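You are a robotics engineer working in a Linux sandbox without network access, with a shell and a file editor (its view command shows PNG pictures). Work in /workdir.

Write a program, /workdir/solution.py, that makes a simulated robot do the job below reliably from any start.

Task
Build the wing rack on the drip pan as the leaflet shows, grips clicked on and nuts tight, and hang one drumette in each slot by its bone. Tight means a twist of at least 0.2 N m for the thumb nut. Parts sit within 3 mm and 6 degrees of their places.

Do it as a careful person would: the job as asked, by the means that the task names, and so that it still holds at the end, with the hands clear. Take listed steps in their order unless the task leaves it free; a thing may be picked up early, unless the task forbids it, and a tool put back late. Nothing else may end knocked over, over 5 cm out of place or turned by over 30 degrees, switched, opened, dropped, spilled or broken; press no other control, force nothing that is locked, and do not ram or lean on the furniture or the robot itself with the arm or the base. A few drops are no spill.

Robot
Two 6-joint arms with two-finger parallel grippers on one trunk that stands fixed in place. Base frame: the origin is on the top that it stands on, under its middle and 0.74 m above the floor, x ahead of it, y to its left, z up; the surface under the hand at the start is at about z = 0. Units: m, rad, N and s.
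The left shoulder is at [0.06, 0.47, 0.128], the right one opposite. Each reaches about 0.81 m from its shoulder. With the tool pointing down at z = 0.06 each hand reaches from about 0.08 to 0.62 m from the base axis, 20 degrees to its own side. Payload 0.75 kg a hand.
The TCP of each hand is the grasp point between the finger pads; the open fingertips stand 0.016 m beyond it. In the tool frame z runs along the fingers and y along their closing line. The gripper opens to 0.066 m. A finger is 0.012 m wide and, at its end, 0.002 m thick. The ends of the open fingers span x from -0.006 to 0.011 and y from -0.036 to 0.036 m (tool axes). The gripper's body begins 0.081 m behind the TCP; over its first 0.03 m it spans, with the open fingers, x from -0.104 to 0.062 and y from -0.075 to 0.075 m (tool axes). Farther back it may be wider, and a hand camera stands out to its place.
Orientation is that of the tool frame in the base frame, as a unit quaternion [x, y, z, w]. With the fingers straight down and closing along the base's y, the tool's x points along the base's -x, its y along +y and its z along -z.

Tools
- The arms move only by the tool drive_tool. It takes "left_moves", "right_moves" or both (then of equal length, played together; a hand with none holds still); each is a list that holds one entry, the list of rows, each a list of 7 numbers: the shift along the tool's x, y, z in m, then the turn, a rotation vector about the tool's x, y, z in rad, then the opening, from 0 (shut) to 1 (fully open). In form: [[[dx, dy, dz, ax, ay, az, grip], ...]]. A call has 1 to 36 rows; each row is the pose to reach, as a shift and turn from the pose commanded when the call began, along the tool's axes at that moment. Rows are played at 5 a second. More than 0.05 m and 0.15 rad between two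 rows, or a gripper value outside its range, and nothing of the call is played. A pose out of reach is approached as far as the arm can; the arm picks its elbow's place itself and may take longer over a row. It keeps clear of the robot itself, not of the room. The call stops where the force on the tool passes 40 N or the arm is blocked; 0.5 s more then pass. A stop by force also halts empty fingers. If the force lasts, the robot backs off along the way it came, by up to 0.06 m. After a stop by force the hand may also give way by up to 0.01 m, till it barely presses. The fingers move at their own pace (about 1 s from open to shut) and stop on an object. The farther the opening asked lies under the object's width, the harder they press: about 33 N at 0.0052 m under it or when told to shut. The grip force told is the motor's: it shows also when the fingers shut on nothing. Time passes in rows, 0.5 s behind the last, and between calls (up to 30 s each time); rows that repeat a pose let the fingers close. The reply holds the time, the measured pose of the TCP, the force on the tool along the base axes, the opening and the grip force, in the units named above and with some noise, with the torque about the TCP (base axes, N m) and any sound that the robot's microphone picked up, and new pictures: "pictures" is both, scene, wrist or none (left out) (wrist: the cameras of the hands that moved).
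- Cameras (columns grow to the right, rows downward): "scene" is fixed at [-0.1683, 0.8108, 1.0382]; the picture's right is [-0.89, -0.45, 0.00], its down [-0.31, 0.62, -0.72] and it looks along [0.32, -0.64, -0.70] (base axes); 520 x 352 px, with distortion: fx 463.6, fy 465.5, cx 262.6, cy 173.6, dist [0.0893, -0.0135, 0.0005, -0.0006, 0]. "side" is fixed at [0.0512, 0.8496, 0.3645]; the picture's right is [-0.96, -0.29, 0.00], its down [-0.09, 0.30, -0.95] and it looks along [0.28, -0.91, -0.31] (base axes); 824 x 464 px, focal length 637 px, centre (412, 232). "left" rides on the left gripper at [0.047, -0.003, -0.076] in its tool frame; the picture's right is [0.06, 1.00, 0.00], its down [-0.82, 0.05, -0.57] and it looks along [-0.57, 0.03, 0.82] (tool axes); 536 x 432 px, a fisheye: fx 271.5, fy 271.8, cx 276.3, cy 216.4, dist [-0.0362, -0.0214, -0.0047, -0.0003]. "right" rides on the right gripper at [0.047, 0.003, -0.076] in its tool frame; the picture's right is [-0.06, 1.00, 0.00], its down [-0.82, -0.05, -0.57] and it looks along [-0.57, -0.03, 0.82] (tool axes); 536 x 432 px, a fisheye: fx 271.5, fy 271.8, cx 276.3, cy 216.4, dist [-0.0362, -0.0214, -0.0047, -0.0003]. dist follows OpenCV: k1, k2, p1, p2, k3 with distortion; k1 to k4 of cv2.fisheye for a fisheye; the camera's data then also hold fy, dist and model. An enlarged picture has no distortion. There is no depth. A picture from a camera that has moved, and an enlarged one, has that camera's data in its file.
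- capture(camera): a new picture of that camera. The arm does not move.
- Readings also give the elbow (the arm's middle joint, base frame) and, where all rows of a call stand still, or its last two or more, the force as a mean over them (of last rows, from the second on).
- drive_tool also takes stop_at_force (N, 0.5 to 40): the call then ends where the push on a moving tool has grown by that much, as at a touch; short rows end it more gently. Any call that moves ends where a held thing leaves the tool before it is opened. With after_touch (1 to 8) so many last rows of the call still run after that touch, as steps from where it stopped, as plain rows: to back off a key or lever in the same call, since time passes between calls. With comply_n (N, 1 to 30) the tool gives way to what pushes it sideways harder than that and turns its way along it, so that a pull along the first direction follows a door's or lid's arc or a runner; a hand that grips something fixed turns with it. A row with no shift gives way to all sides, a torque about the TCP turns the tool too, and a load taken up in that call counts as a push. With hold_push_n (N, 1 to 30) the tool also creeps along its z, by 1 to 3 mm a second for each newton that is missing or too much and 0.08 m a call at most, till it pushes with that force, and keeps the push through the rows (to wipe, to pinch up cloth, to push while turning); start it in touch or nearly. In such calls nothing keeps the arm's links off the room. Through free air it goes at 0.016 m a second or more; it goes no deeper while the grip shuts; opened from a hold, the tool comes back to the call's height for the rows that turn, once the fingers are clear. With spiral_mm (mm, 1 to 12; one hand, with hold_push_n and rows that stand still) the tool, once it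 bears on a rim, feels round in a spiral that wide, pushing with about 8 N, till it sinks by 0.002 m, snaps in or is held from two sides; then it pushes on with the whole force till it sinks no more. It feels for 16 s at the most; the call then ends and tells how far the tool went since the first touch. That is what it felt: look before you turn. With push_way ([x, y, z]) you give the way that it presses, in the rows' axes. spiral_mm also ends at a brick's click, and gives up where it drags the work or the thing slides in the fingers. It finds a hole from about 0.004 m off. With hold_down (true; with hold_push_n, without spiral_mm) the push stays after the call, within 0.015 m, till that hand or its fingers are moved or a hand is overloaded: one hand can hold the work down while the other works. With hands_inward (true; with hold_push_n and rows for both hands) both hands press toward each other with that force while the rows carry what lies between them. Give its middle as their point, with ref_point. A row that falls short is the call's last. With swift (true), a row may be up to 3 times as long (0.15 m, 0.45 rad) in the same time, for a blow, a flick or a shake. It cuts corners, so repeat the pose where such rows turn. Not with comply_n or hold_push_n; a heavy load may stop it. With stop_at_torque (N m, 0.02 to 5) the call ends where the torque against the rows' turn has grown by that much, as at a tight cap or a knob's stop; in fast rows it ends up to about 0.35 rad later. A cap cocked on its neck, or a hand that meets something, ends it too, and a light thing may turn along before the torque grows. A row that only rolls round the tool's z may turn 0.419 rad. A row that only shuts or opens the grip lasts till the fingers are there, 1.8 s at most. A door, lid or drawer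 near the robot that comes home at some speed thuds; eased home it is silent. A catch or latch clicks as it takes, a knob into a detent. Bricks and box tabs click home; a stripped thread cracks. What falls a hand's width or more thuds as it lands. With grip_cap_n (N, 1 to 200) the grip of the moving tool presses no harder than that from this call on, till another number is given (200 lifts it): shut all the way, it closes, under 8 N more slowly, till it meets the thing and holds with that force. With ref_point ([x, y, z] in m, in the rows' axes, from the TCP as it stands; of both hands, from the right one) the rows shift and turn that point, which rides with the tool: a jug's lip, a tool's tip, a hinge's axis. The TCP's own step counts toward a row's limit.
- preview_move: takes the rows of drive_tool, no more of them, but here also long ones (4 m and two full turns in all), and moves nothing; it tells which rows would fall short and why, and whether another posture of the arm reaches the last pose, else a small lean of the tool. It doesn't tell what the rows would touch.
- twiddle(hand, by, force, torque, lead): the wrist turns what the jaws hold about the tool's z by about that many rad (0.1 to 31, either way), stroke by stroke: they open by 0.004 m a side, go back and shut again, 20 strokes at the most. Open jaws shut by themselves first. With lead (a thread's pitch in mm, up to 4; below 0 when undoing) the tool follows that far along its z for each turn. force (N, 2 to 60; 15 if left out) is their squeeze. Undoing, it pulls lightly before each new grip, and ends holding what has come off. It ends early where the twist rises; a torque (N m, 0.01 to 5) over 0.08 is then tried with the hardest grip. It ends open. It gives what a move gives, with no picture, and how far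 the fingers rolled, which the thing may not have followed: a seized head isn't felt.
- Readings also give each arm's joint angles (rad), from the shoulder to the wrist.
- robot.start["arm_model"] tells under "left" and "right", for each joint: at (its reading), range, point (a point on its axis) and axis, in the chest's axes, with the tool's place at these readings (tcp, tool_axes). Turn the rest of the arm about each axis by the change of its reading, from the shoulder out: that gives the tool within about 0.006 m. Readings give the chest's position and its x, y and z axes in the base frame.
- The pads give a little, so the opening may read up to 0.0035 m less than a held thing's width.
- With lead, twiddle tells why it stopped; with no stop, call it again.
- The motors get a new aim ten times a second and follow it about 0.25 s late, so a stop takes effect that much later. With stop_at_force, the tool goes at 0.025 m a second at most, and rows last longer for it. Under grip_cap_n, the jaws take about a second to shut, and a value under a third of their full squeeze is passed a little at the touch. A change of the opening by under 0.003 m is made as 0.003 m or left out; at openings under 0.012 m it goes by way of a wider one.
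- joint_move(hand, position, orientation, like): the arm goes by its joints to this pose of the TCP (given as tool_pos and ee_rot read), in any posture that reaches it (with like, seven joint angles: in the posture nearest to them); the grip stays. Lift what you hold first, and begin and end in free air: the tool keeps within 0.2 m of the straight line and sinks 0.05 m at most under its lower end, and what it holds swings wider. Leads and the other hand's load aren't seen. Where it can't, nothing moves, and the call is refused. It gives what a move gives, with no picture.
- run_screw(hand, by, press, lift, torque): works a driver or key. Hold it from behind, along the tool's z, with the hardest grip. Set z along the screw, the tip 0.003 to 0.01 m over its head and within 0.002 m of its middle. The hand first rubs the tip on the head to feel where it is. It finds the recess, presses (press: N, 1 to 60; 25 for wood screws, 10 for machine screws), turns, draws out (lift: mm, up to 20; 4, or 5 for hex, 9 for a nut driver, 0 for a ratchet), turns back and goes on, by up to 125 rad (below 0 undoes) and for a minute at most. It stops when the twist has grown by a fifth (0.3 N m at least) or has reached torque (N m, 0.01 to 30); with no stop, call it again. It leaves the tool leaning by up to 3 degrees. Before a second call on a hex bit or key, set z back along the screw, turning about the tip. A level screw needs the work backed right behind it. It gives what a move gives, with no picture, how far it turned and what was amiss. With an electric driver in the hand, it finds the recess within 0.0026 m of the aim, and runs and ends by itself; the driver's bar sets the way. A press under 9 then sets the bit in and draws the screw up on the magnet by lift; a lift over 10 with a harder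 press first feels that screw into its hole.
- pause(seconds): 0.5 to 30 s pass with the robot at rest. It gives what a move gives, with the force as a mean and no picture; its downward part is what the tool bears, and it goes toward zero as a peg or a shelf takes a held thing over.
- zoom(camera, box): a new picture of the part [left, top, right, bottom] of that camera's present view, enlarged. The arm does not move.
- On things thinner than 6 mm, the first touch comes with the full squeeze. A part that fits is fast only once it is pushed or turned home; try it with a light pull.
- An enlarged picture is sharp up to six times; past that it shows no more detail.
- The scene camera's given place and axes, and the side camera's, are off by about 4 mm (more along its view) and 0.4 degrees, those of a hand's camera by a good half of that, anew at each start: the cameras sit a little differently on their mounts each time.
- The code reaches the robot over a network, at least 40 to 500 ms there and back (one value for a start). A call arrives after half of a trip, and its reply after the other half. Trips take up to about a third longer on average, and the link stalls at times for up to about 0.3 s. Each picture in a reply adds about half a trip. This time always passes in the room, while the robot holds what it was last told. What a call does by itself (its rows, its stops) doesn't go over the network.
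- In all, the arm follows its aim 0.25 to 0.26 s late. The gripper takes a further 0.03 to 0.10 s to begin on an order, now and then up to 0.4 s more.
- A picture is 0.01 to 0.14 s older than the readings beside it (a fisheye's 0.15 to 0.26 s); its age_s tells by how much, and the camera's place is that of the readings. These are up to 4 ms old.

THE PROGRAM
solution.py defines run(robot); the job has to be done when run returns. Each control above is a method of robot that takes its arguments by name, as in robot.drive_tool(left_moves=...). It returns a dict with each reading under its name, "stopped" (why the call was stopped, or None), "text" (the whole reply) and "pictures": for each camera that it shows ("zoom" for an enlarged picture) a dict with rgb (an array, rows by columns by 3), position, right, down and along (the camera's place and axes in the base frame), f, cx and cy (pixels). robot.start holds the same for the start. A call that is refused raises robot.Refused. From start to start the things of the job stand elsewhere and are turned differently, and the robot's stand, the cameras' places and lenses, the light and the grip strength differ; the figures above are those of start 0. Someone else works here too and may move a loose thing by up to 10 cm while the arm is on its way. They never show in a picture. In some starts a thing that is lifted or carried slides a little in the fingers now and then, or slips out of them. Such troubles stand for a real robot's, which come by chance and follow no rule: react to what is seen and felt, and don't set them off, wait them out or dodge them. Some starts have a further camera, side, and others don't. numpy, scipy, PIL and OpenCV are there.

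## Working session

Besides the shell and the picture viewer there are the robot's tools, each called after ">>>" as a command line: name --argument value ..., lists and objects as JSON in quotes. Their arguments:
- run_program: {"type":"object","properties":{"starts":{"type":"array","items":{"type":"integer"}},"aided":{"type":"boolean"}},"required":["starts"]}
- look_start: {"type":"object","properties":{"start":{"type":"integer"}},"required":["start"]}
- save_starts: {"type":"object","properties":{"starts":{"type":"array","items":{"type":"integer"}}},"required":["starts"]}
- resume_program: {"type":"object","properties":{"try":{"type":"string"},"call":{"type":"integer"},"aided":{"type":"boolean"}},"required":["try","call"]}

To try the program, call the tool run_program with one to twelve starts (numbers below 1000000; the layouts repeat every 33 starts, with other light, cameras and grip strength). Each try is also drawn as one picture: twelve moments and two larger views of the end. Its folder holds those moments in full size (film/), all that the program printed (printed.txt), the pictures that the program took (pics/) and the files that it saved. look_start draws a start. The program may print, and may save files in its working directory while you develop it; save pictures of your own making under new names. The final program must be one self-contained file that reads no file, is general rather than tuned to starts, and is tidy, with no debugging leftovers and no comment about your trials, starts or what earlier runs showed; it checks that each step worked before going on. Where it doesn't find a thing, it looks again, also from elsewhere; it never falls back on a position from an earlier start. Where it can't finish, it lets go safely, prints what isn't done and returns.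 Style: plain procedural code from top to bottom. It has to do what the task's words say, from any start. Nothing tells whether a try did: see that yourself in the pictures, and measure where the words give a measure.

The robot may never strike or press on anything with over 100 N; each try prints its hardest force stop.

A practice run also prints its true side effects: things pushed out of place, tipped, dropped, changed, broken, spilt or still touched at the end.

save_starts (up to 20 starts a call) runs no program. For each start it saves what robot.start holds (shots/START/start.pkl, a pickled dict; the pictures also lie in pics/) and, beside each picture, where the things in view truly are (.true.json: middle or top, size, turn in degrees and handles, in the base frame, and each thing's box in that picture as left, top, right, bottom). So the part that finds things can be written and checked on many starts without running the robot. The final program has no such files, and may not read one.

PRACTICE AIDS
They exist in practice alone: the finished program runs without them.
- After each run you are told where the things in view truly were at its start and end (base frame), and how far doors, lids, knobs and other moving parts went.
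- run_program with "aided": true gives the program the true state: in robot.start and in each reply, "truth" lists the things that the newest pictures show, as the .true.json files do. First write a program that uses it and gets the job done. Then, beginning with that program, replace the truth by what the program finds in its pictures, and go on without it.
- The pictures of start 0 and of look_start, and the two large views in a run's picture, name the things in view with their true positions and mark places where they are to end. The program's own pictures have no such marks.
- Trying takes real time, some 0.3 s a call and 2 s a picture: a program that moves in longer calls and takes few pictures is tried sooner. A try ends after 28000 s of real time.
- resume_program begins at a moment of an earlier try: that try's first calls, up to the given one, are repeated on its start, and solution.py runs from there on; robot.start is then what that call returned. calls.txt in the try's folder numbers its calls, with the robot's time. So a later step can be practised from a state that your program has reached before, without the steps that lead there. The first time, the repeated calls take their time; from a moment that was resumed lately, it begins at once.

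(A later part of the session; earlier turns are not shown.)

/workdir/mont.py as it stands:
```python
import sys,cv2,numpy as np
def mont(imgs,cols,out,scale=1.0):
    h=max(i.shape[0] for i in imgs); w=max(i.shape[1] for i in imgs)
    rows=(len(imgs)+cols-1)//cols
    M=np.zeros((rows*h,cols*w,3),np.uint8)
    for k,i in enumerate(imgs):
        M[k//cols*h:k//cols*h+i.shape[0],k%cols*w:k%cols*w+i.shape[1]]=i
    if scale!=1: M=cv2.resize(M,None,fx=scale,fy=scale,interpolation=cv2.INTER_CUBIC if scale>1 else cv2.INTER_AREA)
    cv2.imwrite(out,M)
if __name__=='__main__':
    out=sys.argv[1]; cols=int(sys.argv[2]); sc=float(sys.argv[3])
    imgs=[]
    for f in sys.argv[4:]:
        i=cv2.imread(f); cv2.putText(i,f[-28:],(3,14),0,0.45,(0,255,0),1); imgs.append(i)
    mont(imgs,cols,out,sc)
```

>>> run_program --starts '[250,251,252,253,254,255,256,257,258,259]'

```text
start 250: the program ran to its end; ended at 1535 s after 862 calls; force stops 0; side effects: none; picture: runs/047_start250/film.png
truly, at the start (base frame, m): drip pan middle [0.323, 0.01, 0.019], turned -90.0 degrees; steam cup middle [0.106, 0.02, 0.014], turned 139.0 degrees; rack post middle [0.352, -0.178, 0.07], turned -85.0 degrees; rack post middle [0.44, -0.171, 0.07], turned -85.0 degrees; slotted rack plate middle [0.288, 0.219, 0.03], turned -90.0 degrees; glazed drumette middle [0.332, 0.401, 0.047], turned 108.0 degrees; glazed drumette middle [0.351, 0.341, 0.047], turned 175.0 degrees; glazed drumette middle [0.395, 0.42, 0.047], turned -118.0 degrees; glazed drumette middle [0.415, 0.361, 0.047], turned -51.0 degrees; glazed drumette middle [0.459, 0.441, 0.047], turned 16.0 degrees; glazed drumette middle [0.477, 0.383, 0.047], turned 83.0 degrees; glazed drumette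 middle [0.285, -0.379, 0.047], turned 143.0 degrees; glazed drumette middle [0.308, -0.437, 0.047], turned -150.0 degrees; glazed drumette middle [0.347, -0.355, 0.047], turned -83.0 degrees; glazed drumette middle [0.37, -0.412, 0.047], turned -16.0 degrees; glazed drumette middle [0.408, -0.33, 0.047], turned 51.0 degrees
truly, at the end (base frame, m): drip pan middle [0.243, 0.043, 0.019], turned -90.0 degrees; steam cup middle [0.243, 0.042, 0.018], turned 139.0 degrees; rack post middle [0.107, 0.042, 0.066], turned -1.0 degrees; rack post middle [0.379, 0.043, 0.066], turned -1.0 degrees; slotted rack plate middle [0.244, 0.044, 0.121], turned -90.0 degrees; glazed drumette middle [0.138, 0.073, 0.088], turned 63.0 degrees; glazed drumette middle [0.306, 0.073, 0.088], turned 91.0 degrees; glazed drumette middle [0.264, 0.073, 0.088], turned 129.0 degrees; glazed drumette middle [0.348, 0.072, 0.088], turned -90.0 degrees; glazed drumette middle [0.18, 0.071, 0.088], turned -90.0 degrees; glazed drumette middle [0.223, 0.072, 0.088], turned 3.0 degrees; glazed drumette middle [0.307, 0.014, 0.088], turned 178.0 degrees; glazed drumette middle [0.181, 0.014, 0.088], turned -62.0 degrees; glazed drumette middle [0.139, 0.013, 0.088], turned -32.0 degrees; glazed drumette middle [0.224, 0.015, 0.088], turned 64.0 degrees; glazed drumette middle [0.35, 0.016, 0.088], turned 86.0 degrees
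Trouble: a grip is not where it was
Trouble: a post is not where it was
The rack is built and all twelve drumettes hang.

start 251: the program ran to its end; ended at 1393 s after 847 calls; force stops 0; side effects: none; picture: runs/047_start251/film.png
truly, at the start (base frame, m): drip pan middle [0.374, 0.023, 0.019], turned -92.0 degrees; steam cup middle [0.499, -0.38, 0.014], turned 43.0 degrees; rack post middle [0.305, -0.171, 0.07], turned -93.0 degrees; rack post middle [0.393, -0.176, 0.07], turned -93.0 degrees; slotted rack plate middle [0.373, 0.205, 0.03], turned -90.0 degrees; glazed drumette middle [0.289, 0.43, 0.047], turned 76.0 degrees; glazed drumette middle [0.273, 0.37, 0.047], turned 143.0 degrees; glazed drumette middle [0.352, 0.414, 0.047], turned -150.0 degrees; glazed drumette middle [0.338, 0.353, 0.047], turned -83.0 degrees; glazed drumette middle [0.417, 0.398, 0.047], turned -16.0 degrees; glazed drumette middle [0.402, 0.338, 0.047], turned 51.0 degrees; glazed drumette middle [0.272, -0.308, 0.047], turned 121.0 degrees; glazed drumette middle [0.272, -0.371, 0.047], turned -172.0 degrees; glazed drumette middle [0.338, -0.309, 0.047], turned -105.0 degrees; glazed drumette middle [0.339, -0.371, 0.047], turned -38.0 degrees; glazed drumette middle [0.405, -0.309, 0.047], turned 29.0 degrees
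truly, at the end (base frame, m): drip pan middle [0.251, 0.032, 0.019], turned -87.0 degrees; steam cup middle [0.25, 0.033, 0.018], turned 106.0 degrees; rack post middle [0.114, 0.024, 0.066], turned -88.0 degrees; rack post middle [0.387, 0.041, 0.066], turned 3.0 degrees; slotted rack plate middle [0.251, 0.033, 0.121], turned -87.0 degrees; glazed drumette middle [0.229, 0.061, 0.088], turned -29.0 degrees; glazed drumette middle [0.313, 0.067, 0.088], turned 67.0 degrees; glazed drumette middle [0.271, 0.065, 0.088], turned 122.0 degrees; glazed drumette middle [0.186, 0.059, 0.088], turned -115.0 degrees; glazed drumette middle [0.144, 0.057, 0.088], turned -89.0 degrees; glazed drumette middle [0.355, 0.069, 0.088], turned 9.0 degrees; glazed drumette middle [0.314, 0.009, 0.088], turned 130.0 degrees; glazed drumette middle [0.23, 0.002, 0.088], turned -114.0 degrees; glazed drumette middle [0.357, 0.01, 0.088], turned -86.0 degrees; glazed drumette middle [0.147, -0.002, 0.088], turned 5.0 degrees; glazed drumette middle [0.273, 0.006, 0.088], turned 120.0 degrees
The rack is built and all twelve drumettes hang.

start 252: the program ran to its end; ended at 1687 s after 883 calls; force stops 0; side effects: none; picture: runs/047_start252/film.png
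truly, at the start (base frame, m): drip pan middle [0.359, 0.067, 0.019], turned -90.0 degrees; steam cup middle [0.336, -0.435, 0.014], turned 117.0 degrees; rack post middle [0.345, -0.125, 0.07], turned -90.0 degrees; rack post middle [0.433, -0.125, 0.07], turned -90.0 degrees; slotted rack plate middle [0.297, 0.26, 0.03], turned -93.0 degrees; glazed drumette middle [0.242, 0.46, 0.047], turned 103.0 degrees; glazed drumette middle [0.256, 0.399, 0.047], turned 170.0 degrees; glazed drumette middle [0.307, 0.473, 0.047], turned -123.0 degrees; glazed drumette middle [0.321, 0.413, 0.047], turned -56.0 degrees; glazed drumette middle [0.372, 0.488, 0.047], turned 11.0 degrees; glazed drumette middle [0.385, 0.428, 0.047], turned 78.0 degrees; glazed drumette middle [0.262, -0.256, 0.047], turned 124.0 degrees; glazed drumette middle [0.265, -0.318, 0.047], turned -169.0 degrees; glazed drumette middle [0.328, -0.254, 0.047], turned -102.0 degrees; glazed drumette middle [0.332, -0.315, 0.047], turned -35.0 degrees; glazed drumette middle [0.395, -0.25, 0.047], turned 32.0 degrees
truly, at the end (base frame, m): drip pan middle [0.238, 0.06, 0.019], turned -95.0 degrees; steam cup middle [0.239, 0.06, 0.018], turned -158.0 degrees; rack post middle [0.103, 0.073, 0.066], turned -96.0 degrees; rack post middle [0.373, 0.047, 0.066], turned -95.0 degrees; slotted rack plate middle [0.238, 0.059, 0.121], turned -95.0 degrees; glazed drumette middle [0.263, 0.086, 0.088], turned 12.0 degrees; glazed drumette middle [0.137, 0.098, 0.088], turned 139.0 degrees; glazed drumette middle [0.219, 0.09, 0.088], turned 113.0 degrees; glazed drumette middle [0.346, 0.078, 0.088], turned -122.0 degrees; glazed drumette middle [0.177, 0.094, 0.088], turned -63.0 degrees; glazed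 drumette middle [0.305, 0.082, 0.088], turned -7.0 degrees; glazed drumette middle [0.257, 0.029, 0.088], turned -162.0 degrees; glazed drumette middle [0.132, 0.04, 0.088], turned -96.0 degrees; glazed drumette middle [0.34, 0.02, 0.088], turned -100.0 degrees; glazed drumette middle [0.216, 0.033, 0.088], turned -1.0 degrees; glazed drumette middle [0.299, 0.025, 0.088], turned 54.0 degrees
The rack is built and all twelve drumettes hang.

start 253: the program ran to its end; ended at 1357 s after 830 calls; force stops 0; side effects: none; picture: runs/047_start253/film.png
truly, at the start (base frame, m): drip pan middle [0.275, 0.048, 0.019], turned -90.0 degrees; steam cup middle [0.209, -0.45, 0.014], turned 69.0 degrees; rack post middle [0.363, -0.135, 0.07], turned -90.0 degrees; rack post middle [0.451, -0.135, 0.07], turned -90.0 degrees; slotted rack plate middle [0.271, 0.253, 0.03], turned -84.0 degrees; glazed drumette middle [0.333, 0.455, 0.047], turned 86.0 degrees; glazed drumette middle [0.328, 0.393, 0.047], turned 153.0 degrees; glazed drumette middle [0.398, 0.449, 0.047], turned -140.0 degrees; glazed drumette middle [0.394, 0.387, 0.047], turned -73.0 degrees; glazed drumette middle [0.465, 0.444, 0.047], turned -6.0 degrees; glazed drumette middle [0.46, 0.383, 0.047], turned 61.0 degrees; glazed drumette middle [0.216, -0.264, 0.047], turned 123.0 degrees; glazed drumette middle [0.217, -0.326, 0.047], turned -170.0 degrees; glazed drumette middle [0.282, -0.263, 0.047], turned -103.0 degrees; glazed drumette middle [0.284, -0.325, 0.047], turned -36.0 degrees; glazed drumette middle [0.348, -0.26, 0.047], turned 31.0 degrees
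truly, at the end (base frame, m): drip pan middle [0.254, 0.044, 0.019], turned -92.0 degrees; steam cup middle [0.253, 0.044, 0.018], turned -53.0 degrees; rack post middle [0.118, 0.05, 0.066], turned -94.0 degrees; rack post middle [0.39, 0.038, 0.066], turned -4.0 degrees; slotted rack plate middle [0.253, 0.044, 0.121], turned -92.0 degrees; glazed drumette middle [0.275, 0.073, 0.088], turned 41.0 degrees; glazed drumette middle [0.148, 0.079, 0.088], turned 86.0 degrees; glazed drumette middle [0.233, 0.076, 0.088], turned 118.0 degrees; glazed drumette middle [0.359, 0.068, 0.088], turned -140.0 degrees; glazed drumette middle [0.191, 0.076, 0.088], turned -116.0 degrees; glazed drumette middle [0.318, 0.071, 0.088], turned -31.0 degrees; glazed drumette middle [0.232, 0.015, 0.088], turned 154.0 degrees; glazed drumette middle [0.148, 0.019, 0.088], turned -147.0 degrees; glazed drumette middle [0.357, 0.01, 0.088], turned -92.0 degrees; glazed drumette middle [0.275, 0.013, 0.088], turned 3.0 degrees; glazed drumette middle [0.316, 0.011, 0.088], turned 89.0 degrees
The rack is built and all twelve drumettes hang.

start 254: the program ran to its end; ended at 1444 s after 845 calls; force stops 0; side effects: none; picture: runs/047_start254/film.png
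truly, at the start (base frame, m): drip pan middle [0.35, -0.074, 0.019], turned -90.0 degrees; steam cup middle [0.177, -0.571, 0.014], turned 148.0 degrees; rack post middle [0.388, -0.272, 0.07], turned -87.0 degrees; rack post middle [0.475, -0.267, 0.07], turned -87.0 degrees; slotted rack plate middle [0.372, 0.124, 0.03], turned -91.0 degrees; glazed drumette middle [0.348, 0.311, 0.047], turned 86.0 degrees; glazed drumette middle [0.343, 0.249, 0.047], turned 153.0 degrees; glazed drumette middle [0.414, 0.306, 0.047], turned -140.0 degrees; glazed drumette middle [0.41, 0.244, 0.047], turned -73.0 degrees; glazed drumette middle [0.48, 0.301, 0.047], turned -6.0 degrees; glazed drumette middle [0.476, 0.24, 0.047], turned 61.0 degrees; glazed drumette middle [0.286, -0.396, 0.047], turned 122.0 degrees; glazed drumette middle [0.286, -0.459, 0.047], turned -171.0 degrees; glazed drumette middle [0.352, -0.397, 0.047], turned -104.0 degrees; glazed drumette middle [0.353, -0.459, 0.047], turned -37.0 degrees; glazed drumette middle [0.419, -0.395, 0.047], turned 30.0 degrees
truly, at the end (base frame, m): drip pan middle [0.246, -0.065, 0.019], turned -87.0 degrees; steam cup middle [0.246, -0.066, 0.018], turned 92.0 degrees; rack post middle [0.382, -0.058, 0.066], turned 2.0 degrees; slotted rack plate middle [0.245, -0.065, 0.121], turned -87.0 degrees; glazed drumette middle [0.263, -0.032, 0.088], turned 68.0 degrees; glazed drumette middle [0.348, -0.03, 0.088], turned 100.0 degrees; glazed drumette middle [0.22, -0.036, 0.088], turned -180.0 degrees; glazed drumette middle [0.138, -0.041, 0.088], turned -145.0 degrees; glazed drumette middle [0.18, -0.039, 0.088], turned -61.0 degrees; glazed drumette middle [0.306, -0.032, 0.088], turned 12.0 degrees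; glazed drumette middle [0.309, -0.091, 0.088], turned -179.0 degrees; glazed drumette middle [0.268, -0.095, 0.088], turned -116.0 degrees; glazed drumette middle [0.351, -0.09, 0.088], turned -58.0 degrees; glazed drumette middle [0.226, -0.096, 0.088], turned 39.0 degrees; glazed drumette middle [0.141, -0.101, 0.088], turned 119.0 degrees; glazed drumette middle [0.183, -0.099, 0.088], turned 155.0 degrees
The rack is built and all twelve drumettes hang.

start 255: the program ran to its end; ended at 1447 s after 868 calls; force stops 0; side effects: none; picture: runs/047_start255/film.png
truly, at the start (base frame, m): drip pan middle [0.359, 0.061, 0.019], turned -86.0 degrees; steam cup middle [0.59, -0.366, 0.014], turned -108.0 degrees; rack post middle [0.37, -0.128, 0.07], turned -90.0 degrees; rack post middle [0.458, -0.128, 0.07], turned -90.0 degrees; slotted rack plate middle [0.38, 0.264, 0.03], turned -91.0 degrees; glazed drumette middle [0.353, 0.448, 0.047], turned 89.0 degrees; glazed drumette middle [0.352, 0.386, 0.047], turned 156.0 degrees; glazed drumette middle [0.419, 0.446, 0.047], turned -137.0 degrees; glazed drumette middle [0.419, 0.384, 0.047], turned -70.0 degrees; glazed drumette middle [0.486, 0.446, 0.047], turned -3.0 degrees; glazed drumette middle [0.485, 0.384, 0.047], turned 64.0 degrees; glazed drumette middle [0.218, -0.297, 0.047], turned 134.0 degrees; glazed drumette middle [0.232, -0.359, 0.047], turned -159.0 degrees; glazed drumette middle [0.283, -0.284, 0.047], turned -92.0 degrees; glazed drumette middle [0.297, -0.344, 0.047], turned -25.0 degrees; glazed drumette middle [0.348, -0.269, 0.047], turned 42.0 degrees
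truly, at the end (base frame, m): drip pan middle [0.246, 0.05, 0.019], turned -92.0 degrees; steam cup middle [0.246, 0.049, 0.018], turned -19.0 degrees; rack post middle [0.382, 0.045, 0.066], turned -3.0 degrees; slotted rack plate middle [0.246, 0.05, 0.121], turned -92.0 degrees; glazed drumette middle [0.268, 0.078, 0.088], turned -7.0 degrees; glazed drumette middle [0.143, 0.085, 0.088], turned 85.0 degrees; glazed drumette middle [0.225, 0.081, 0.088], turned 147.0 degrees; glazed drumette middle [0.352, 0.074, 0.088], turned -129.0 degrees; glazed drumette middle [0.183, 0.082, 0.088], turned -116.0 degrees; glazed drumette middle [0.31, 0.077, 0.088], turned -31.0 degrees; glazed drumette middle [0.139, 0.023, 0.088], turned -166.0 degrees; glazed drumette middle [0.18, 0.022, 0.088], turned -121.0 degrees; glazed drumette middle [0.349, 0.015, 0.088], turned -67.0 degrees; glazed drumette middle [0.223, 0.021, 0.088], turned 31.0 degrees; glazed drumette middle [0.307, 0.018, 0.088], turned 56.0 degrees; glazed drumette middle [0.265, 0.019, 0.088], turned 156.0 degrees
Trouble: a grip is not where it was
The rack is built and all twelve drumettes hang.

start 256: the program ran to its end; ended at 1350 s after 840 calls; force stops 0; side effects: none; picture: runs/047_start256/film.png
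truly, at the start (base frame, m): drip pan middle [0.37, -0.032, 0.019], turned -90.0 degrees; steam cup middle [0.159, -0.185, 0.014], turned -128.0 degrees; rack post middle [0.417, -0.231, 0.07], turned -89.0 degrees; rack post middle [0.505, -0.229, 0.07], turned -89.0 degrees; slotted rack plate middle [0.356, 0.15, 0.03], turned -91.0 degrees; glazed drumette middle [0.174, 0.358, 0.047], turned 82.0 degrees; glazed drumette middle [0.165, 0.296, 0.047], turned 149.0 degrees; glazed drumette middle [0.239, 0.348, 0.047], turned -144.0 degrees; glazed drumette middle [0.231, 0.286, 0.047], turned -77.0 degrees; glazed drumette middle [0.306, 0.339, 0.047], turned -10.0 degrees; glazed drumette middle [0.297, 0.278, 0.047], turned 57.0 degrees; glazed drumette middle [0.276, -0.416, 0.047], turned 129.0 degrees; glazed drumette middle [0.284, -0.478, 0.047], turned -164.0 degrees; glazed drumette middle [0.342, -0.408, 0.047], turned -97.0 degrees; glazed drumette middle [0.351, -0.469, 0.047], turned -30.0 degrees; glazed drumette middle [0.408, -0.398, 0.047], turned 37.0 degrees
truly, at the end (base frame, m): drip pan middle [0.259, -0.046, 0.019], turned -88.0 degrees; steam cup middle [0.26, -0.046, 0.018], turned -128.0 degrees; rack post middle [0.124, -0.05, 0.066], turned 0.0 degrees; rack post middle [0.395, -0.041, 0.066], turned 1.0 degrees; slotted rack plate middle [0.26, -0.045, 0.121], turned -88.0 degrees; glazed drumette middle [0.153, -0.018, 0.088], turned -29.0 degrees; glazed drumette middle [0.196, -0.017, 0.088], turned -87.0 degrees; glazed drumette middle [0.237, -0.015, 0.088], turned 154.0 degrees; glazed drumette middle [0.32, -0.013, 0.088], turned -118.0 degrees; glazed drumette middle [0.28, -0.015, 0.088], turned -58.0 degrees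; glazed drumette middle [0.364, -0.011, 0.088], turned 34.0 degrees; glazed drumette middle [0.155, -0.078, 0.088], turned -146.0 degrees; glazed drumette middle [0.24, -0.076, 0.088], turned -119.0 degrees; glazed drumette middle [0.324, -0.073, 0.088], turned -37.0 degrees; glazed drumette middle [0.282, -0.073, 0.088], turned 37.0 degrees; glazed drumette middle [0.364, -0.069, 0.088], turned 90.0 degrees
Trouble: the right hand was stopped: stopped in row 10 (right hand): the held thing left the tool; the commanded pose is now the measured one
The rack is built and all twelve drumettes hang.

start 257: the program ran to its end; ended at 1659 s after 909 calls; force stops 0; side effects: none; picture: runs/047_start257/film.png
truly, at the start (base frame, m): drip pan middle [0.345, 0.074, 0.019], turned -89.0 degrees; steam cup middle [0.128, -0.006, 0.014], turned -38.0 degrees; rack post middle [0.413, -0.135, 0.07], turned -90.0 degrees; rack post middle [0.501, -0.135, 0.07], turned -90.0 degrees; slotted rack plate middle [0.373, 0.255, 0.03], turned -90.0 degrees; glazed drumette middle [0.223, 0.473, 0.047], turned 81.0 degrees; glazed drumette middle [0.213, 0.411, 0.047], turned 148.0 degrees; glazed drumette middle [0.287, 0.462, 0.047], turned -145.0 degrees; glazed drumette middle [0.278, 0.4, 0.047], turned -78.0 degrees; glazed drumette middle [0.354, 0.452, 0.047], turned -11.0 degrees; glazed drumette middle [0.344, 0.391, 0.047], turned 56.0 degrees; glazed drumette middle [0.255, -0.276, 0.047], turned 126.0 degrees; glazed drumette middle [0.261, -0.338, 0.047], turned -167.0 degrees; glazed drumette middle [0.321, -0.271, 0.047], turned -100.0 degrees; glazed drumette middle [0.327, -0.333, 0.047], turned -33.0 degrees; glazed drumette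 middle [0.387, -0.264, 0.047], turned 34.0 degrees
truly, at the end (base frame, m): drip pan middle [0.231, 0.075, 0.019], turned -93.0 degrees; steam cup middle [0.231, 0.076, 0.018], turned -13.0 degrees; rack post middle [0.095, 0.083, 0.066], turned -5.0 degrees; rack post middle [0.366, 0.067, 0.066], turned -5.0 degrees; slotted rack plate middle [0.23, 0.075, 0.121], turned -93.0 degrees; glazed drumette middle [0.212, 0.107, 0.088], turned -34.0 degrees; glazed drumette middle [0.127, 0.114, 0.088], turned 112.0 degrees; glazed drumette middle [0.253, 0.106, 0.088], turned 115.0 degrees; glazed drumette middle [0.336, 0.099, 0.088], turned -155.0 degrees; glazed drumette middle [0.168, 0.109, 0.088], turned -119.0 degrees; glazed drumette middle [0.295, 0.103, 0.088], turned -10.0 degrees; glazed drumette middle [0.122, 0.052, 0.088], turned -157.0 degrees; glazed drumette middle [0.247, 0.044, 0.088], turned -180.0 degrees; glazed drumette middle [0.334, 0.038, 0.088], turned -94.0 degrees; glazed drumette middle [0.207, 0.047, 0.088], turned -2.0 degrees; glazed drumette middle [0.291, 0.042, 0.088], turned 56.0 degrees
The rack is built and all twelve drumettes hang.

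start 258: the program ran to its end; ended at 1642 s after 861 calls; force stops 0; side effects: none; picture: runs/047_start258/film.png
truly, at the start (base frame, m): drip pan middle [0.375, 0.008, 0.019], turned -91.0 degrees; steam cup middle [0.396, -0.47, 0.014], turned 149.0 degrees; rack post middle [0.413, -0.185, 0.07], turned -90.0 degrees; rack post middle [0.501, -0.185, 0.07], turned -90.0 degrees; slotted rack plate middle [0.359, 0.194, 0.03], turned -89.0 degrees; glazed drumette middle [0.325, 0.387, 0.047], turned 106.0 degrees; glazed drumette middle [0.342, 0.328, 0.047], turned 173.0 degrees; glazed drumette middle [0.388, 0.405, 0.047], turned -120.0 degrees; glazed drumette middle [0.406, 0.346, 0.047], turned -53.0 degrees; glazed drumette middle [0.452, 0.425, 0.047], turned 14.0 degrees; glazed drumette middle [0.469, 0.365, 0.047], turned 81.0 degrees; glazed drumette middle [0.283, -0.297, 0.047], turned 118.0 degrees; glazed drumette middle [0.28, -0.359, 0.047], turned -175.0 degrees; glazed drumette middle [0.349, -0.301, 0.047], turned -108.0 degrees; glazed drumette middle [0.347, -0.362, 0.047], turned -41.0 degrees; glazed drumette middle [0.415, -0.303, 0.047], turned 26.0 degrees
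truly, at the end (base frame, m): drip pan middle [0.258, 0.014, 0.019], turned -81.0 degrees; steam cup middle [0.258, 0.013, 0.018], turned -114.0 degrees; rack post middle [0.123, -0.006, 0.066], turned 9.0 degrees; rack post middle [0.392, 0.035, 0.066], turned 7.0 degrees; slotted rack plate middle [0.258, 0.014, 0.121], turned -81.0 degrees; glazed drumette middle [0.15, 0.029, 0.088], turned 71.0 degrees; glazed drumette middle [0.356, 0.06, 0.088], turned 145.0 degrees; glazed drumette middle [0.232, 0.041, 0.088], turned -177.0 degrees; glazed drumette middle [0.315, 0.053, 0.088], turned -109.0 degrees; glazed drumette middle [0.192, 0.035, 0.088], turned -79.0 degrees; glazed drumette middle [0.275, 0.048, 0.088], turned 69.0 degrees; glazed drumette middle [0.323, -0.005, 0.088], turned -171.0 degrees; glazed drumette middle [0.24, -0.018, 0.088], turned -139.0 degrees; glazed drumette middle [0.366, 0.001, 0.088], turned -82.0 degrees; glazed drumette middle [0.158, -0.031, 0.088], turned 12.0 degrees; glazed drumette middle [0.282, -0.01, 0.088], turned 75.0 degrees
The rack is built and all twelve drumettes hang.

start 259: the program ran to its end; ended at 3527 s after 1332 calls; force stops 0; side effects: none; picture: runs/047_start259/film.png
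truly, at the start (base frame, m): drip pan middle [0.373, 0.06, 0.019], turned -90.0 degrees; steam cup middle [0.16, 0.109, 0.014], turned -6.0 degrees; rack post middle [0.413, -0.135, 0.07], turned -90.0 degrees; rack post middle [0.501, -0.135, 0.07], turned -90.0 degrees; slotted rack plate middle [0.342, 0.263, 0.03], turned -92.0 degrees; glazed drumette middle [0.268, 0.481, 0.047], turned 76.0 degrees; glazed drumette middle [0.252, 0.421, 0.047], turned 143.0 degrees; glazed drumette middle [0.332, 0.464, 0.047], turned -150.0 degrees; glazed drumette middle [0.317, 0.404, 0.047], turned -83.0 degrees; glazed drumette middle [0.397, 0.448, 0.047], turned -16.0 degrees; glazed drumette middle [0.381, 0.388, 0.047], turned 51.0 degrees; glazed drumette middle [0.225, -0.312, 0.047], turned 135.0 degrees; glazed drumette middle [0.239, -0.373, 0.047], turned -158.0 degrees; glazed drumette middle [0.29, -0.297, 0.047], turned -91.0 degrees; glazed drumette middle [0.305, -0.357, 0.047], turned -24.0 degrees; glazed drumette middle [0.354, -0.281, 0.047], turned 43.0 degrees
truly, at the end (base frame, m): drip pan middle [0.252, 0.056, 0.019], turned -93.0 degrees; steam cup middle [0.252, 0.057, 0.018], turned -8.0 degrees; rack post middle [0.116, 0.062, 0.066], turned -93.0 degrees; rack post middle [0.387, 0.05, 0.066], turned -3.0 degrees; slotted rack plate middle [0.251, 0.056, 0.121], turned -92.0 degrees; glazed drumette middle [0.268, 0.481, 0.047], turned 76.0 degrees; glazed drumette middle [0.252, 0.421, 0.047], turned 143.0 degrees; glazed drumette middle [0.332, 0.464, 0.047], turned -150.0 degrees; glazed drumette middle [0.317, 0.404, 0.047], turned -83.0 degrees; glazed drumette middle [0.397, 0.448, 0.047], turned -16.0 degrees; glazed drumette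 middle [0.381, 0.388, 0.047], turned 51.0 degrees; glazed drumette middle [0.225, -0.312, 0.047], turned 135.0 degrees; glazed drumette middle [0.239, -0.373, 0.047], turned -158.0 degrees; glazed drumette middle [0.29, -0.297, 0.047], turned -91.0 degrees; glazed drumette middle [0.305, -0.357, 0.047], turned -24.0 degrees; glazed drumette middle [0.354, -0.281, 0.047], turned 43.0 degrees
Trouble: the left hand was stopped: stopped in row 6 (left hand): the held thing left the tool; the commanded pose is now the measured one
Trouble: a nut is not where it was
Trouble: a nut is not to be seen
Trouble: a nut is not to be seen
Trouble: a nut is not to be seen
Trouble: a nut is not to be seen
Trouble: a nut is not to be seen
Trouble: a nut is not to be seen
Trouble: a nut is not to be seen
Trouble: a nut is not to be seen
Trouble: a nut is not to be seen
Not done: nut 1, nut 2, left drumette 1, left drumette 2, left drumette 3, left drumette 4, left drumette 5, left drumette 6, right drumette 1, right drumette 2, right drumette 3, right drumette 4, right drumette 5, right drumette 6, last look at left drumette 1, last look at left drumette 2, last look at left drumette 3, last look at left drumette 4, last look at left drumette 5, last look at left drumette 6, last look at right drumette 1, last look at right drumette 2, last look at right drumette 3, last look at right drumette 4, last look at right drumette 5, last look at right drumette 6
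```

```bash
cd /workdir && python sm.py 047; grep -n "STEP nut 1" runs/047_start259/log.txt; awk '/STEP nut 1/{f=1} f' runs/047_start259/log.txt | cut -c1-230 | head -70
```

```text
250(L19) F33 grip1:t1e1S grip2:t2e1SR !a grip is not where it was cup:t1e1 pan:t1 post1:t1e1R !a post is not where it was post2:t1e2 plate:t1e1 nut1:t3e1 tw[38 42] nut2:t4e1 tw[27 26 34 29 19 13 42 44]  | last max [1.7 1.3 2.3] real 2479
251(L20) F33 grip1:t1e1S grip2:t2e1S cup:t1e1 pan:t1 post1:t1e1 post2:t1e2 plate:t1e1 nut1:t3e1 tw[23 26 33 34 47 46] nut2:t4e1 tw[7 18 20 24 26 35 37] rightd1:t2h2  | last max [2.3 1.2 1.6] real 2349
252(L21) F32 grip1:t1e1S grip2:t2e1S cup:t1e1 pan:t1 post1:t1e1J post2:t1e1 plate:t1e1J nut1:t3e1 tw[27 37 33  9 28 31 43] nut2:t4e1 tw[29 30 32 35 37]  | last max [2.7 1.4 1.4] real 2680
253(L22) F33 grip1:t1e1S grip2:t2e1S cup:t1e1 pan:t1 post1:t1e1 post2:t1e1 plate:t1e1 nut1:t3e1 tw[32 32 19 16 32 44 43] nut2:t4e1 tw[10 25 32 37 36]  | last max [1.3 2.3 1.8] real 2255
254(L23) F33 grip1:t1e1S grip2:t1e1S cup:t1e1 pan:t1 post1:t1e1 post2:t1e1 plate:t1e1J nut1:t3e1 tw[32 36 40] nut2:t4e1 tw[27 29 23 16 37 41]  | last max [1.5 2.5 1.7] real 2330
255(L24) F29 grip1:t1e1S grip2:t2e1SR !a grip is not where it was cup:t1e1 pan:t1 post1:t1e1 post2:t1e1J plate:t1e1 nut1:t3e1 tw[19 11 10 18 26 28 36 30  9 18] nut2:t4e1 tw[25 26 30 35 31 27  9 22 27 11]  | last max [1.5 3.  1.9] real 2368
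256(L25) F33 grip1:t1e1S grip2:t2e1S cup:t2e1 !the right hand was stopped: stopped in row 10 (right hand): the held thing left the tool; the commanded pose is now the measured one pan:t1 post1:t1e1 post2:t1e1 plate:t1e1 nut1:t3e1 tw[15  7 12 24 31 30 39 34 30 15] nut2:t3e1 tw[23 12 17 28 33 27 28 31 18 10]  | last max [1.7 2.1 1.8] real 2267
257(L26) F33 grip1:t1e1S grip2:t2e1S cup:t1e1 pan:t1 post1:t1e1 post2:t1e1J plate:t1e1J nut1:t3e1 tw[28 31 42 48] nut2:t4e1 tw[19 26 34 40 42]  | last max [2.6 2.6 2.1] real 2587
258(L27) F33 grip1:t1e1S grip2:t2e1S cup:t1e1 pan:t1 post1:t1e1 post2:t1e1 plate:t1e1 nut1:t3e1 tw[12 22 23 28 29  7  6 18 20 41] nut2:t4e1 tw[23 28 28 38 29 13 18 30 39]  | last max [2.7 1.9 5. ] real 2609
259(L28) F22 grip1:t1e1S grip2:t3e1S !the left hand was stopped: stopped in row 6 (left hand): the held thing left the tool; the commanded pose is now the measured one cup:t1e1 pan:t1 post1:t1e1 post2:t1e3 plate:t1e1 nut1:t1e1RRRRRRRRRRRRRRRRRRRRRRRRRRRRRRRRRRRRRRRRRRRRRRRRRRRRRRRRRRRRRRRRRRRRRRRRRRRRRRRRRRRRRRRRRRRRRRRRRRRRRRR !a nut is not where it was!a nut is not to be seen!a nut is not to be seen!a nut is not to be seen!a nut is not to be seen!a nut is not to be seen!a nut is not to be seen!a nut is not to be seen!a nut is not to be seen!a nut is not to be seen  real 4741
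213: 315  635.4 STEP nut 1
 315  635.4 STEP nut 1
 320  647.8 best nut 0 of 2 first 0.64 79 top [(0, 0.64, 79), (1, 0.65, 73)]
 320  647.8 fit 077_86 nut 0.64 d[-0.7 -0.3  1. ] r[0.2 0.2 0. ] 
 320  647.8 inspected nut True [497.2 -81.9   7.5] lean [ 0.2  0.2 -0. ] low 7.47
 324  656.6 best nut 0 of 2 first 0.55 64 top [(0, 0.55, 64), (1, 0.55, 55)]
 324  656.6 fit 079_87 nut 0.55 d[ 1.   1.  -3.4] r[ 0.1  0.2 -0. ] 
 324  656.6 inspected nut True [ 624.5 -182.4   -1.4] lean [ 0.1  0.2 -0. ] low -1.48
 324  656.6 plan nut right cost 4.20 open 42.00 width 26.20 tool [ -0.   0. -10.] [ -0.   0. -10.] from [497.2 -81.9   7.5] to [-136.    0.  114.]
 326  661.6 best nut 0 of 2 first 0.56 30 top [(0, 0.56, 30), (1, 0.57, 27)]
 326  661.6 fit 080_88 nut 0.56 d[-0.4 -0.   0.2] r[ 0.2  0.4 -0.8] 
 338  678.0 take nut miss [-0.5  0.3 -2.8] width 25.40 force 22.40 moved [-0.9 -1.5 -4.5]
 339  679.9 state holding
 342  687.4 fit 082_89 plate 0.54 d[-0.5  0.6  1.1] r[-0.1  0.2  0.4] 
 342  687.4 best nut 0 of 2 first 0.72 57 top [(0, 0.72, 57), (1, 0.71, 52)]
 342  687.4 fit 082_90 nut 0.72 d[-0.2 -0.2 -0.2] r[0.5 0.6 0. ] post 0.58 d[ 0.2  0.1 -0.4] r[-0.1  0.2  0. ] plate 0.56 d[ 0.4 -0.   1. ] r[-0.1  0.1  0. ] 
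 346  695.1 enter nut miss [ 0.  -0.4 -0.8] off [-0.3  0.1 10.3] depth 14.00 turn [0.4 0.4 0.1]
 347  696.2    sink [-0.3 -0.1  8.1]
 348  697.5 home nut off [-0.5 -0.4  8. ] [0.2, 2.1, -0.4]
 353  706.9    stroke 1.40 [ 0.1 -0.2 -2.1] [1.1 0.9 1.8] 0.08 25.10
 357  715.3    stroke 1.40 [-0.9  0.9  1.1] [-0.3 -0.1 -0.9] 0.08 25.70
 360  722.0    stroke 1.40 [-0.7  0.   1.5] [-0.1  1.  -2.7] 0.08 25.40
 363  728.9    stroke 1.40 [-0.1  0.1  1. ] [-0.3  0.3 -1.6] 0.07 25.10
 367  736.9    stroke 1.40 [-0.5  0.  -0.7] [ 0.1 -0.3  3.2] 0.06 25.70
 371  744.8    stroke 1.40 [-0.1  0.8  0.7] [ 0.2  1.2 -1.3] 0.09 25.70
 374  751.8    stroke 1.40 [-0.7  0.3  1.7] [-0.1  0.8 -3.4] 0.06 25.10
 378  760.2    stroke 1.40 [-0.3 -0.8 -1.6] [0.2 0.4 1.8] 0.04 25.40
 382  768.4    stroke 1.40 [-0.6 -0.7 -2.4] [ 0.4  1.  -1.7] 0.09 25.90
 385  775.2    stroke 1.40 [-0.7  0.5  1.5] [-0.   0.6 -3.5] 0.05 25.10
 389  783.3    stroke 1.40 [-0.4 -0.3 -1.9] [1.3 1.4 4.5] 0.10 25.20
 391  786.8 TROUBLE a nut is not where it was
 397  799.2 sighting nut 0.23 0.39 145 [110.1  91.6  20.3] lean [ 92.4 -12.    0. ]
 397  799.2 sighting nut 0.21 0.27 218 [213.8 125.4  20.5] lean [   1.2 -172.4    0. ]
 397  799.2 sighting nut 0.21 0.33 140 [233.4  92.6   6.9] lean [48.3 17.  -0. ]
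 397  799.2 sighting nut 0.21 0.28 154 [193.8 130.5 121.8] lean [-84.2 -10.8   0. ]
 397  799.2 sighting nut 0.19 0.28 162 [215.  130.4 120.5] lean [-84.5  -2.1   0. ]
 401  814.8 best nut 22 of 28 first 0.09 -28 top [(22, 0.16, -21), (24, 0.14, -27), (0, 0.09, -28)]
 401  814.8 fit 086_91 nut 0.17 d[0. 0. 0.] r[0. 0. 0.] REJECTED
 401  814.8 inspected nut False [109.   83.4   6.3] lean [0. 0. 0.] low 6.29
 405  828.3 best nut 19 of 28 first 0.03 -42 top [(19, 0.14, -27), (18, 0.08, -30), (11, 0.11, -35)]
 405  828.3 fit 088_92 nut 0.13 d[0. 0. 0.] r[0. 0. 0.] REJECTED
 405  828.3 inspected nut False [235.5  86.5   2. ] lean [ 0.  0. -0.] low 2.00
 409  840.7 best nut 18 of 28 first 0.07 -35 top [(18, 0.15, -24), (26, 0.13, -31), (14, 0.13, -33)]
 409  840.7 fit 090_93 nut 0.14 d[0. 0. 0.] r[0. 0. 0.] REJECTED
 409  840.7 inspected nut False [212.7 125.4   2.9] lean [0. 0. 0.] low 2.95
 413  853.5 sighting nut 0.21 0.34 153 [227.5  94.2  10.4] lean [50.9 20.4 -0. ]
 413  853.5 sighting nut 0.21 0.34 73 [129.5  60.3  16.9] lean [-16.8  59.    0. ]
 413  853.5 sighting nut 0.20 0.40 188 [112.2  84.3  14.1] lean [ -6.2 -91.9   0. ]
 413  853.5 sighting nut 0.22 0.24 88 [306.7  47.  120.1] lean [ 39.3 -70.5   0. ]
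 413  853.5 sighting nut 0.19 0.32 159 [271.9  50.9 146.8] lean [-98.3  -2.4   0. ]
 417  871.6 best nut 22 of 28 first 0.09 -30 top [(22, 0.16, -21), (1, 0.16, -24), (20, 0.15, -26)]
 417  871.6 fit 094_94 nut 0.13 d[0. 0. 0.] r[0. 0. 0.] REJECTED
 417  871.6 inspected nut False [104.   84.8   2. ] lean [0. 0. 0.] low 2.00
 421  884.5 best nut 1 of 28 first 0.05 -42 top [(1, 0.12, -30), (11, 0.11, -33), (10, 0.11, -33)]
 421  884.5 fit 096_95 nut 0.14 d[0. 0. 0.] r[0. 0. 0.] REJECTED
 421  884.5 inspected nut False [230.   87.9   2.5] lean [0. 0. 0.] low 2.52
 425  894.4 best nut 1 of 28 first 0.03 -44 top [(1, 0.19, -16), (26, 0.17, -21), (22, 0.16, -26)]
 425  894.4 fit 098_96 nut 0.20 d[0. 0. 0.] r[0. 0. 0.] REJECTED
 425  894.4 inspected nut False [271.7  59.1 131.4] lean [0. 0. 0.] low 131.44
 434  914.8 sighting nut 0.29 0.33 231 [271.4  19.3   7.4] lean [ 50.2 -47.2   0. ]
 434  914.8 sighting nut 0.27 0.32 211 [386.9  13.5   6.8] lean [ 3.9  7.  -0. ]
 434  914.8 sighting nut 0.26 0.45 183 [289.5 -44.7   9.9] lean [-52.4   4.    0. ]
 434  914.8 sighting nut 0.35 0.22 230 [287.4 -99.2 115. ] lean [-32.3  15.    0. ]
 434  914.8 sighting nut 0.33 0.26 226 [198.4 -94.  114.8] lean [23.9 32.5 -0. ]
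 434  914.8 sighting nut 0.28 0.25 272 [252.2 -90.8 110.7] lean [-2.8  2.5  0. ]
 438  933.7 best nut 22 of 28 first 0.12 -22 top [(22, 0.21, -12), (24, 0.19, -16), (20, 0.17, -16)]
 438  933.7 fit 104_97 nut 0.16 d[0. 0. 0.] r[0. 0. 0.] REJECTED
 438  933.7 inspected nut False [290.  -38.1   2.5] lean [0. 0. 0.] low 2.49
 442  945.0 best nut 7 of 28 first 0.06 -38 top [(7, 0.12, -33), (10, 0.09, -35), (12, 0.08, -37)]
 442  945.0 fit 106_98 nut 0.13 d[0. 0. 0.] r[0. 0. 0.] REJECTED
 442  945.0 inspected nut False [266.1  13.7   2. ] lean [ 0.  0. -0.] low 2.00
```

View /workdir/runs/047_start259/film.png

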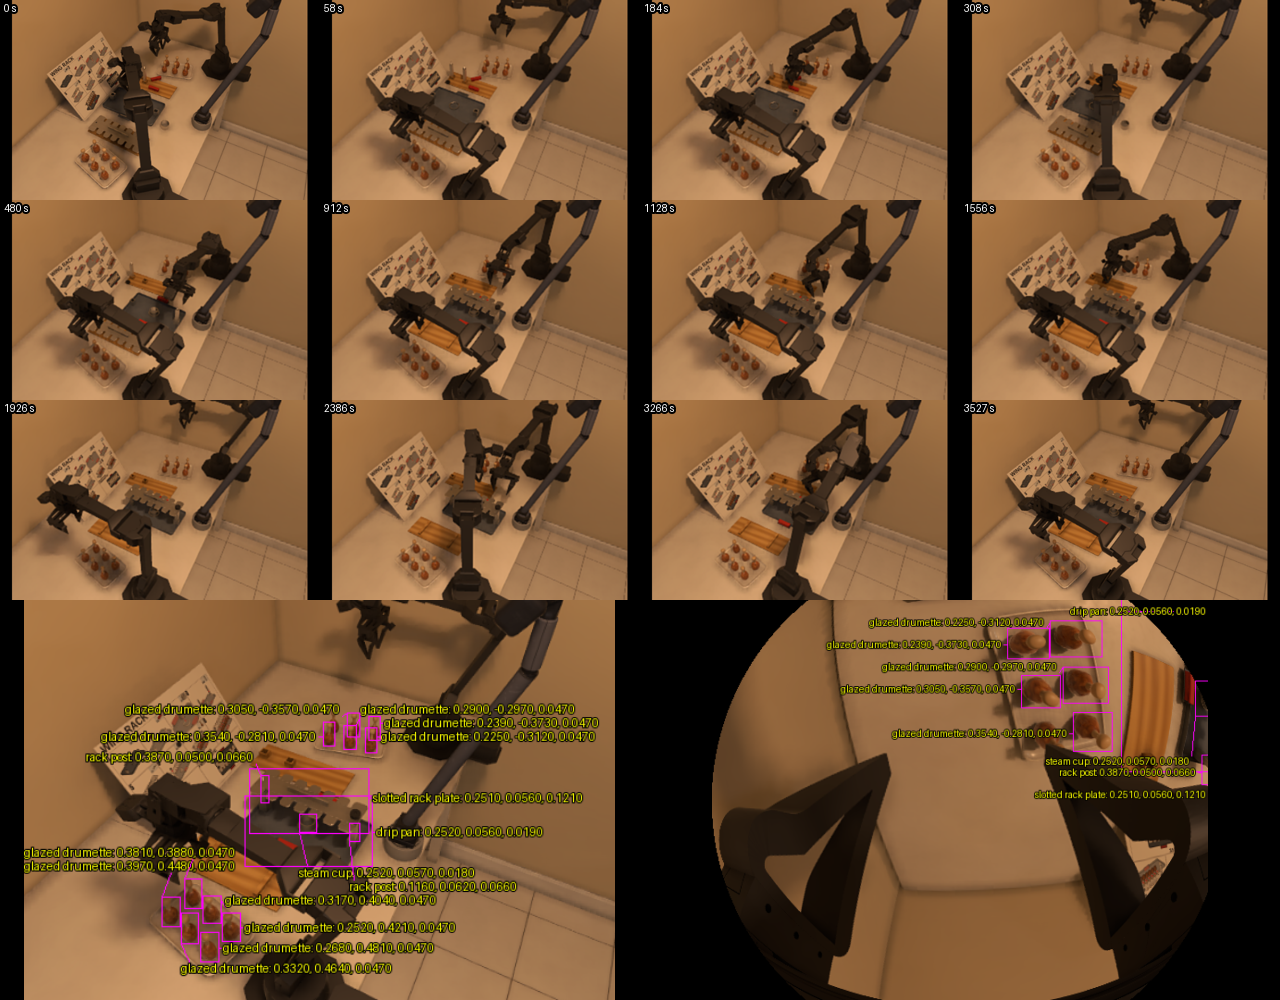

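```bash
cd /workdir && for r in 250 255; do echo == $r; grep -n -B8 -A10 "TROUBLE" runs/047_start$r/log.txt | cut -c1-210; done; echo == 258; grep "seated drumette" runs/047_start258/log.txt | tail -12; cat fv.py | head -30
```

```text
== 250
75-  86  198.6    sink [-0.3 -0.2  2.5]
76-  87  200.9   * drive_tool None heard: snap
77-  87  200.9 home grip off [-0.5 -0.4  0.8] [9.4, 1.3, 27.7]
78-  90  206.1 state grip_1
79-  90  206.1 STEP grip 2
80-  90  206.1 plan grip right cost 6.26 open 34.00 width 18.00 tool [  0.   0. -10.] [  0.   0. -10.] from [ 289.6 -170.8    8.9] to ('spot', array([253.3, -34.3,   3.9]))
81-  92  217.1 best grip 0 of 2 first 0.05 -31 top [(0, 0.05, -31), (1, 0.05, -36)]
82-  92  217.1 fit 037_55 grip 0.04 d[0. 0. 0.] r[0. 0. 0.] REJECTED
83:  92  217.1 TROUBLE a grip is not where it was
84-  97  226.3 sighting grip 0.93 0.55 332 [ 228.3 -171.1    7.2] lean [-26.5   3.6   0. ]
85- 101  233.9 best grip 0 of 10 first 0.71 123 top [(0, 0.71, 123), (2, 0.67, 113), (3, 0.5, 75)]
86- 101  233.9 fit 041_56 grip 0.71 d[ 0.1 -0.2  6.2] r[0.1 0.1 1.1] 
87- 101  233.9 inspected grip True [ 228.9 -167.5    8.6] lean [ 0.1  0.1 -0. ] low 8.58
88- 101  233.9 plan grip right cost 5.51 open 34.00 width 18.00 tool [ 1.7 -0.3 -9.9] [ 0.3  1.7 -9.8] from [ 228.9 -167.5    8.6] to ('spot', array([254.2,  49.7,   4. ]))
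89- 103  244.9 best grip 0 of 2 first 0.54 46 top [(0, 0.54, 46), (1, 0.55, 40)]
90- 103  244.9 fit 042_57 grip 0.54 d[ 0.4 -0.2 -0. ] r[ 0.2 -0.2 -0.1] 
91- 106  249.8 take grip miss [-0.1 -0.4  0.3] width 16.60 force 33.20 moved [ 0.2  0.  -0.7]
92- 107  251.5 state holding
93- 107  251.5 put away grip 4.64 [254.4  51.   24.6] tool [ 0.3  1.7 -9.9]
--
139- 194  408.9 slide [-5.  -2.8  0. ] -1.08
140- 195  410.2 slide [6.5 2.2 0. ] 0.77
141- 201  418.3 fit 055_69 pan 0.67 d[-0.1 -0.8  0. ] r[-0.  0. -1.] 
142- 201  418.3 state drawing_the_pan_into_reach
143- 201  418.3 STEP post 1
144- 201  418.3 plan post right cost 0.43 open 34.00 width 16.00 tool [  0.1  -0.  -10. ] [ -0.  -0. -10.] from [ 444.5 -174.8    8.1] to [-136.    0.    4.]
145- 204  425.3 best post 0 of 2 first 0.35 10 top [(0, 0.35, 10), (1, 0.37, 8)]
146- 204  425.3 fit 056_70 post 0.37 d[0. 0. 0.] r[0. 0. 0.] REJECTED
147: 204  425.3 TROUBLE a post is not where it was
148- 209  432.3 sighting post 0.28 0.33 201 [ 465.1 -221.    14.6] lean [  6.2 -93.1   0. ]
149- 209  432.3 sighting post 0.26 0.35 86 [ 398.2 -245.2    9.8] lean [  7.2 -87.7   0. ]
150- 209  432.3 sighting post 0.30 0.42 84 [ 378.5 -227.    24.9] lean [  7.1 -87.3   0. ]
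151- 209  432.3 sighting post 0.20 0.52 271 [ 445.8 -173.     8.9] lean [ 1.  -1.4  0. ]
152- 213  454.7 best post 0 of 16 first 0.51 78 top [(0, 0.51, 78), (5, 0.51, 67), (1, 0.51, 66)]
153- 213  454.7 fit 060_71 post 0.51 d[-1.3  0.5  0.6] r[ 0.2 -0.1  2.7] 
154- 213  454.7 inspected post True [ 442.9 -173.7    9.2] lean [ 0.3 -0.1  0. ] low 9.16
155- 213  454.7 plan post right cost 0.44 open 34.00 width 16.00 tool [ -0.   0. -10.] [ -0.  -0. -10.] from [ 355.1 -181.4    8.5] to [-136.    0.    4.]
156- 215  461.2 best post 0 of 2 first 0.42 16 top [(0, 0.42, 16), (1, 0.42, 12)]
157- 215  461.2 fit 061_72 post 0.42 d[ 1.   0.1 -0.1] r[ 0.  -0.5 -0.6] 
== 255
76-  87  187.2    sink [-0.4 -0.1  2.4]
77-  88  189.2   * drive_tool None heard: snap
78-  88  189.2 home grip off [-0.1 -0.1  1.5] [1.2, 1.1, 28.1]
79-  91  194.4 state grip_1
80-  91  194.4 STEP grip 2
81-  91  194.4 plan grip right cost 12.58 open 32.00 width 18.00 tool [  0.   0. -10.] [ 6.9  3.2 -6.4] from [ 260.9 -196.     9.9] to ('spot', array([284.6,  15.5,   9.7]))
82-  93  200.7 best grip 0 of 2 first 0.00 -28 top [(0, 0.0, -28), (1, 0.0, -33)]
83-  93  200.7 fit 036_55 grip 0.00 d[0. 0. 0.] r[0. 0. 0.] REJECTED
84:  93  200.7 TROUBLE a grip is not where it was
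85-  98  207.9 sighting grip 0.96 0.64 238 [ 184.  -226.6    6.4] lean [89.4 -1.9  0. ]
86- 102  218.7 best grip 3 of 10 first 0.45 69 top [(3, 0.76, 168), (1, 0.76, 168), (7, 0.76, 168)]
87- 102  218.7 fit 040_56 grip 0.76 d[-0. -0. -0.] r[0. 0. 0.] 
88- 102  218.7 inspected grip True [ 183.9 -226.8    9.7] lean [90.1 -2.2  0. ] low 0.53
89- 102  218.7 plan grip right cost 13.25 open 32.00 width 18.00 tool [  0.   0. -10.] [-3.7  6.7 -6.4] from [ 183.9 -226.8    9.7] to ('spot', array([ 82.6, 165.3,   5.8]))
90- 104  228.8 best grip 0 of 2 first 0.83 91 top [(0, 0.83, 91), (1, 0.83, 85)]
91- 104  228.8 fit 041_57 grip 0.83 d[ 0.2 -0.2  0.6] r[1.2 0.3 0.1] 
92- 111  237.3 take grip miss [-0.3 -0.5 -1.5] width 16.20 force 28.50 moved [1.2 0.3 1.7]
93- 112  238.9 state holding
94- 112  238.9 put away grip 11.56 [ 88.3 160.6  23.3] tool [-3.7  6.7 -6.4]
== 258
 825 1583.2 seated drumette [-1.1  1.6 -1.2] lean [0.6 0.5 8.1]
 828 1587.6 seated drumette [-0.2  0.2 -1.2] lean [-0.2  0.6  1.5]
 831 1591.5 seated drumette [ 1.1  0.  -1.3] lean [-0.  -0.4  5.9]
 834 1595.3 seated drumette [ 0.4  0.3 -5. ] lean [ 0.9 -0.1 17. ]
 837 1599.3 seated drumette [ 0.8  1.9 -0.2] lean [-0.  -0.1 -9.8]
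 840 1603.3 seated drumette [ 0.7  0.8 -0.4] lean [ 0.1  0.3 -9.6]
 844 1613.0 seated drumette [ 0.6 -0.5  1.2] lean [ 0.3 -0.9 -1. ]
 847 1616.8 seated drumette [-2.7  0.   0.5] lean [-0.7  1.  -0.3]
 850 1621.2 seated drumette [-0.7  0.5  1.4] lean [-0.1 -0.4  4.5]
 853 1625.5 seated drumette [-1.1 -0.1  1.6] lean [-0.1 -0.5  0.5]
 856 1629.8 seated drumette [-0.3 -0.4  0.9] lean [ 0.2 -0.6 -1.2]
 859 1633.8 seated drumette [-0.8 -0.5  0.9] lean [-0.2 -0.1  2. ]
import sys,glob,cv2
from mont import mont
# fv.py run cols scale name...   (montage of the fit overlays)
run=glob.glob(f'/workdir/runs/{sys.argv[1]}*')[0]
fs=[f for n in sys.argv[4:] for f in sorted(glob.glob(f'{run}/fit_{n}*.jpg'))]
def sq(I):
    s=536/max(I.shape[:2]); return cv2.resize(I,None,fx=s,fy=s) if s!=1 else I
mont([sq(cv2.imread(f)) for f in fs],int(sys.argv[2]),'/workdir/v/a.png',float(sys.argv[3])); print([f.split('/')[-1] for f in fs])
```

```bash
cd /workdir && python - <<'E'
import pickle, cv2, numpy as np
ims=[]
for n in (83,84,85,86):
    v=pickle.load(open('runs/047_start259/view_%03d.pkl'%n,'rb'))
    im=cv2.imdecode(v['image'],1)[...,::-1]
    im=cv2.resize(im,(536,432))
    ims.append(np.clip(im*1.5,0,255).astype(np.uint8))
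cv2.imwrite('v/a.png',np.vstack([np.hstack(ims[:2]),np.hstack(ims[2:])]))
E
```

```text
(no output)
```

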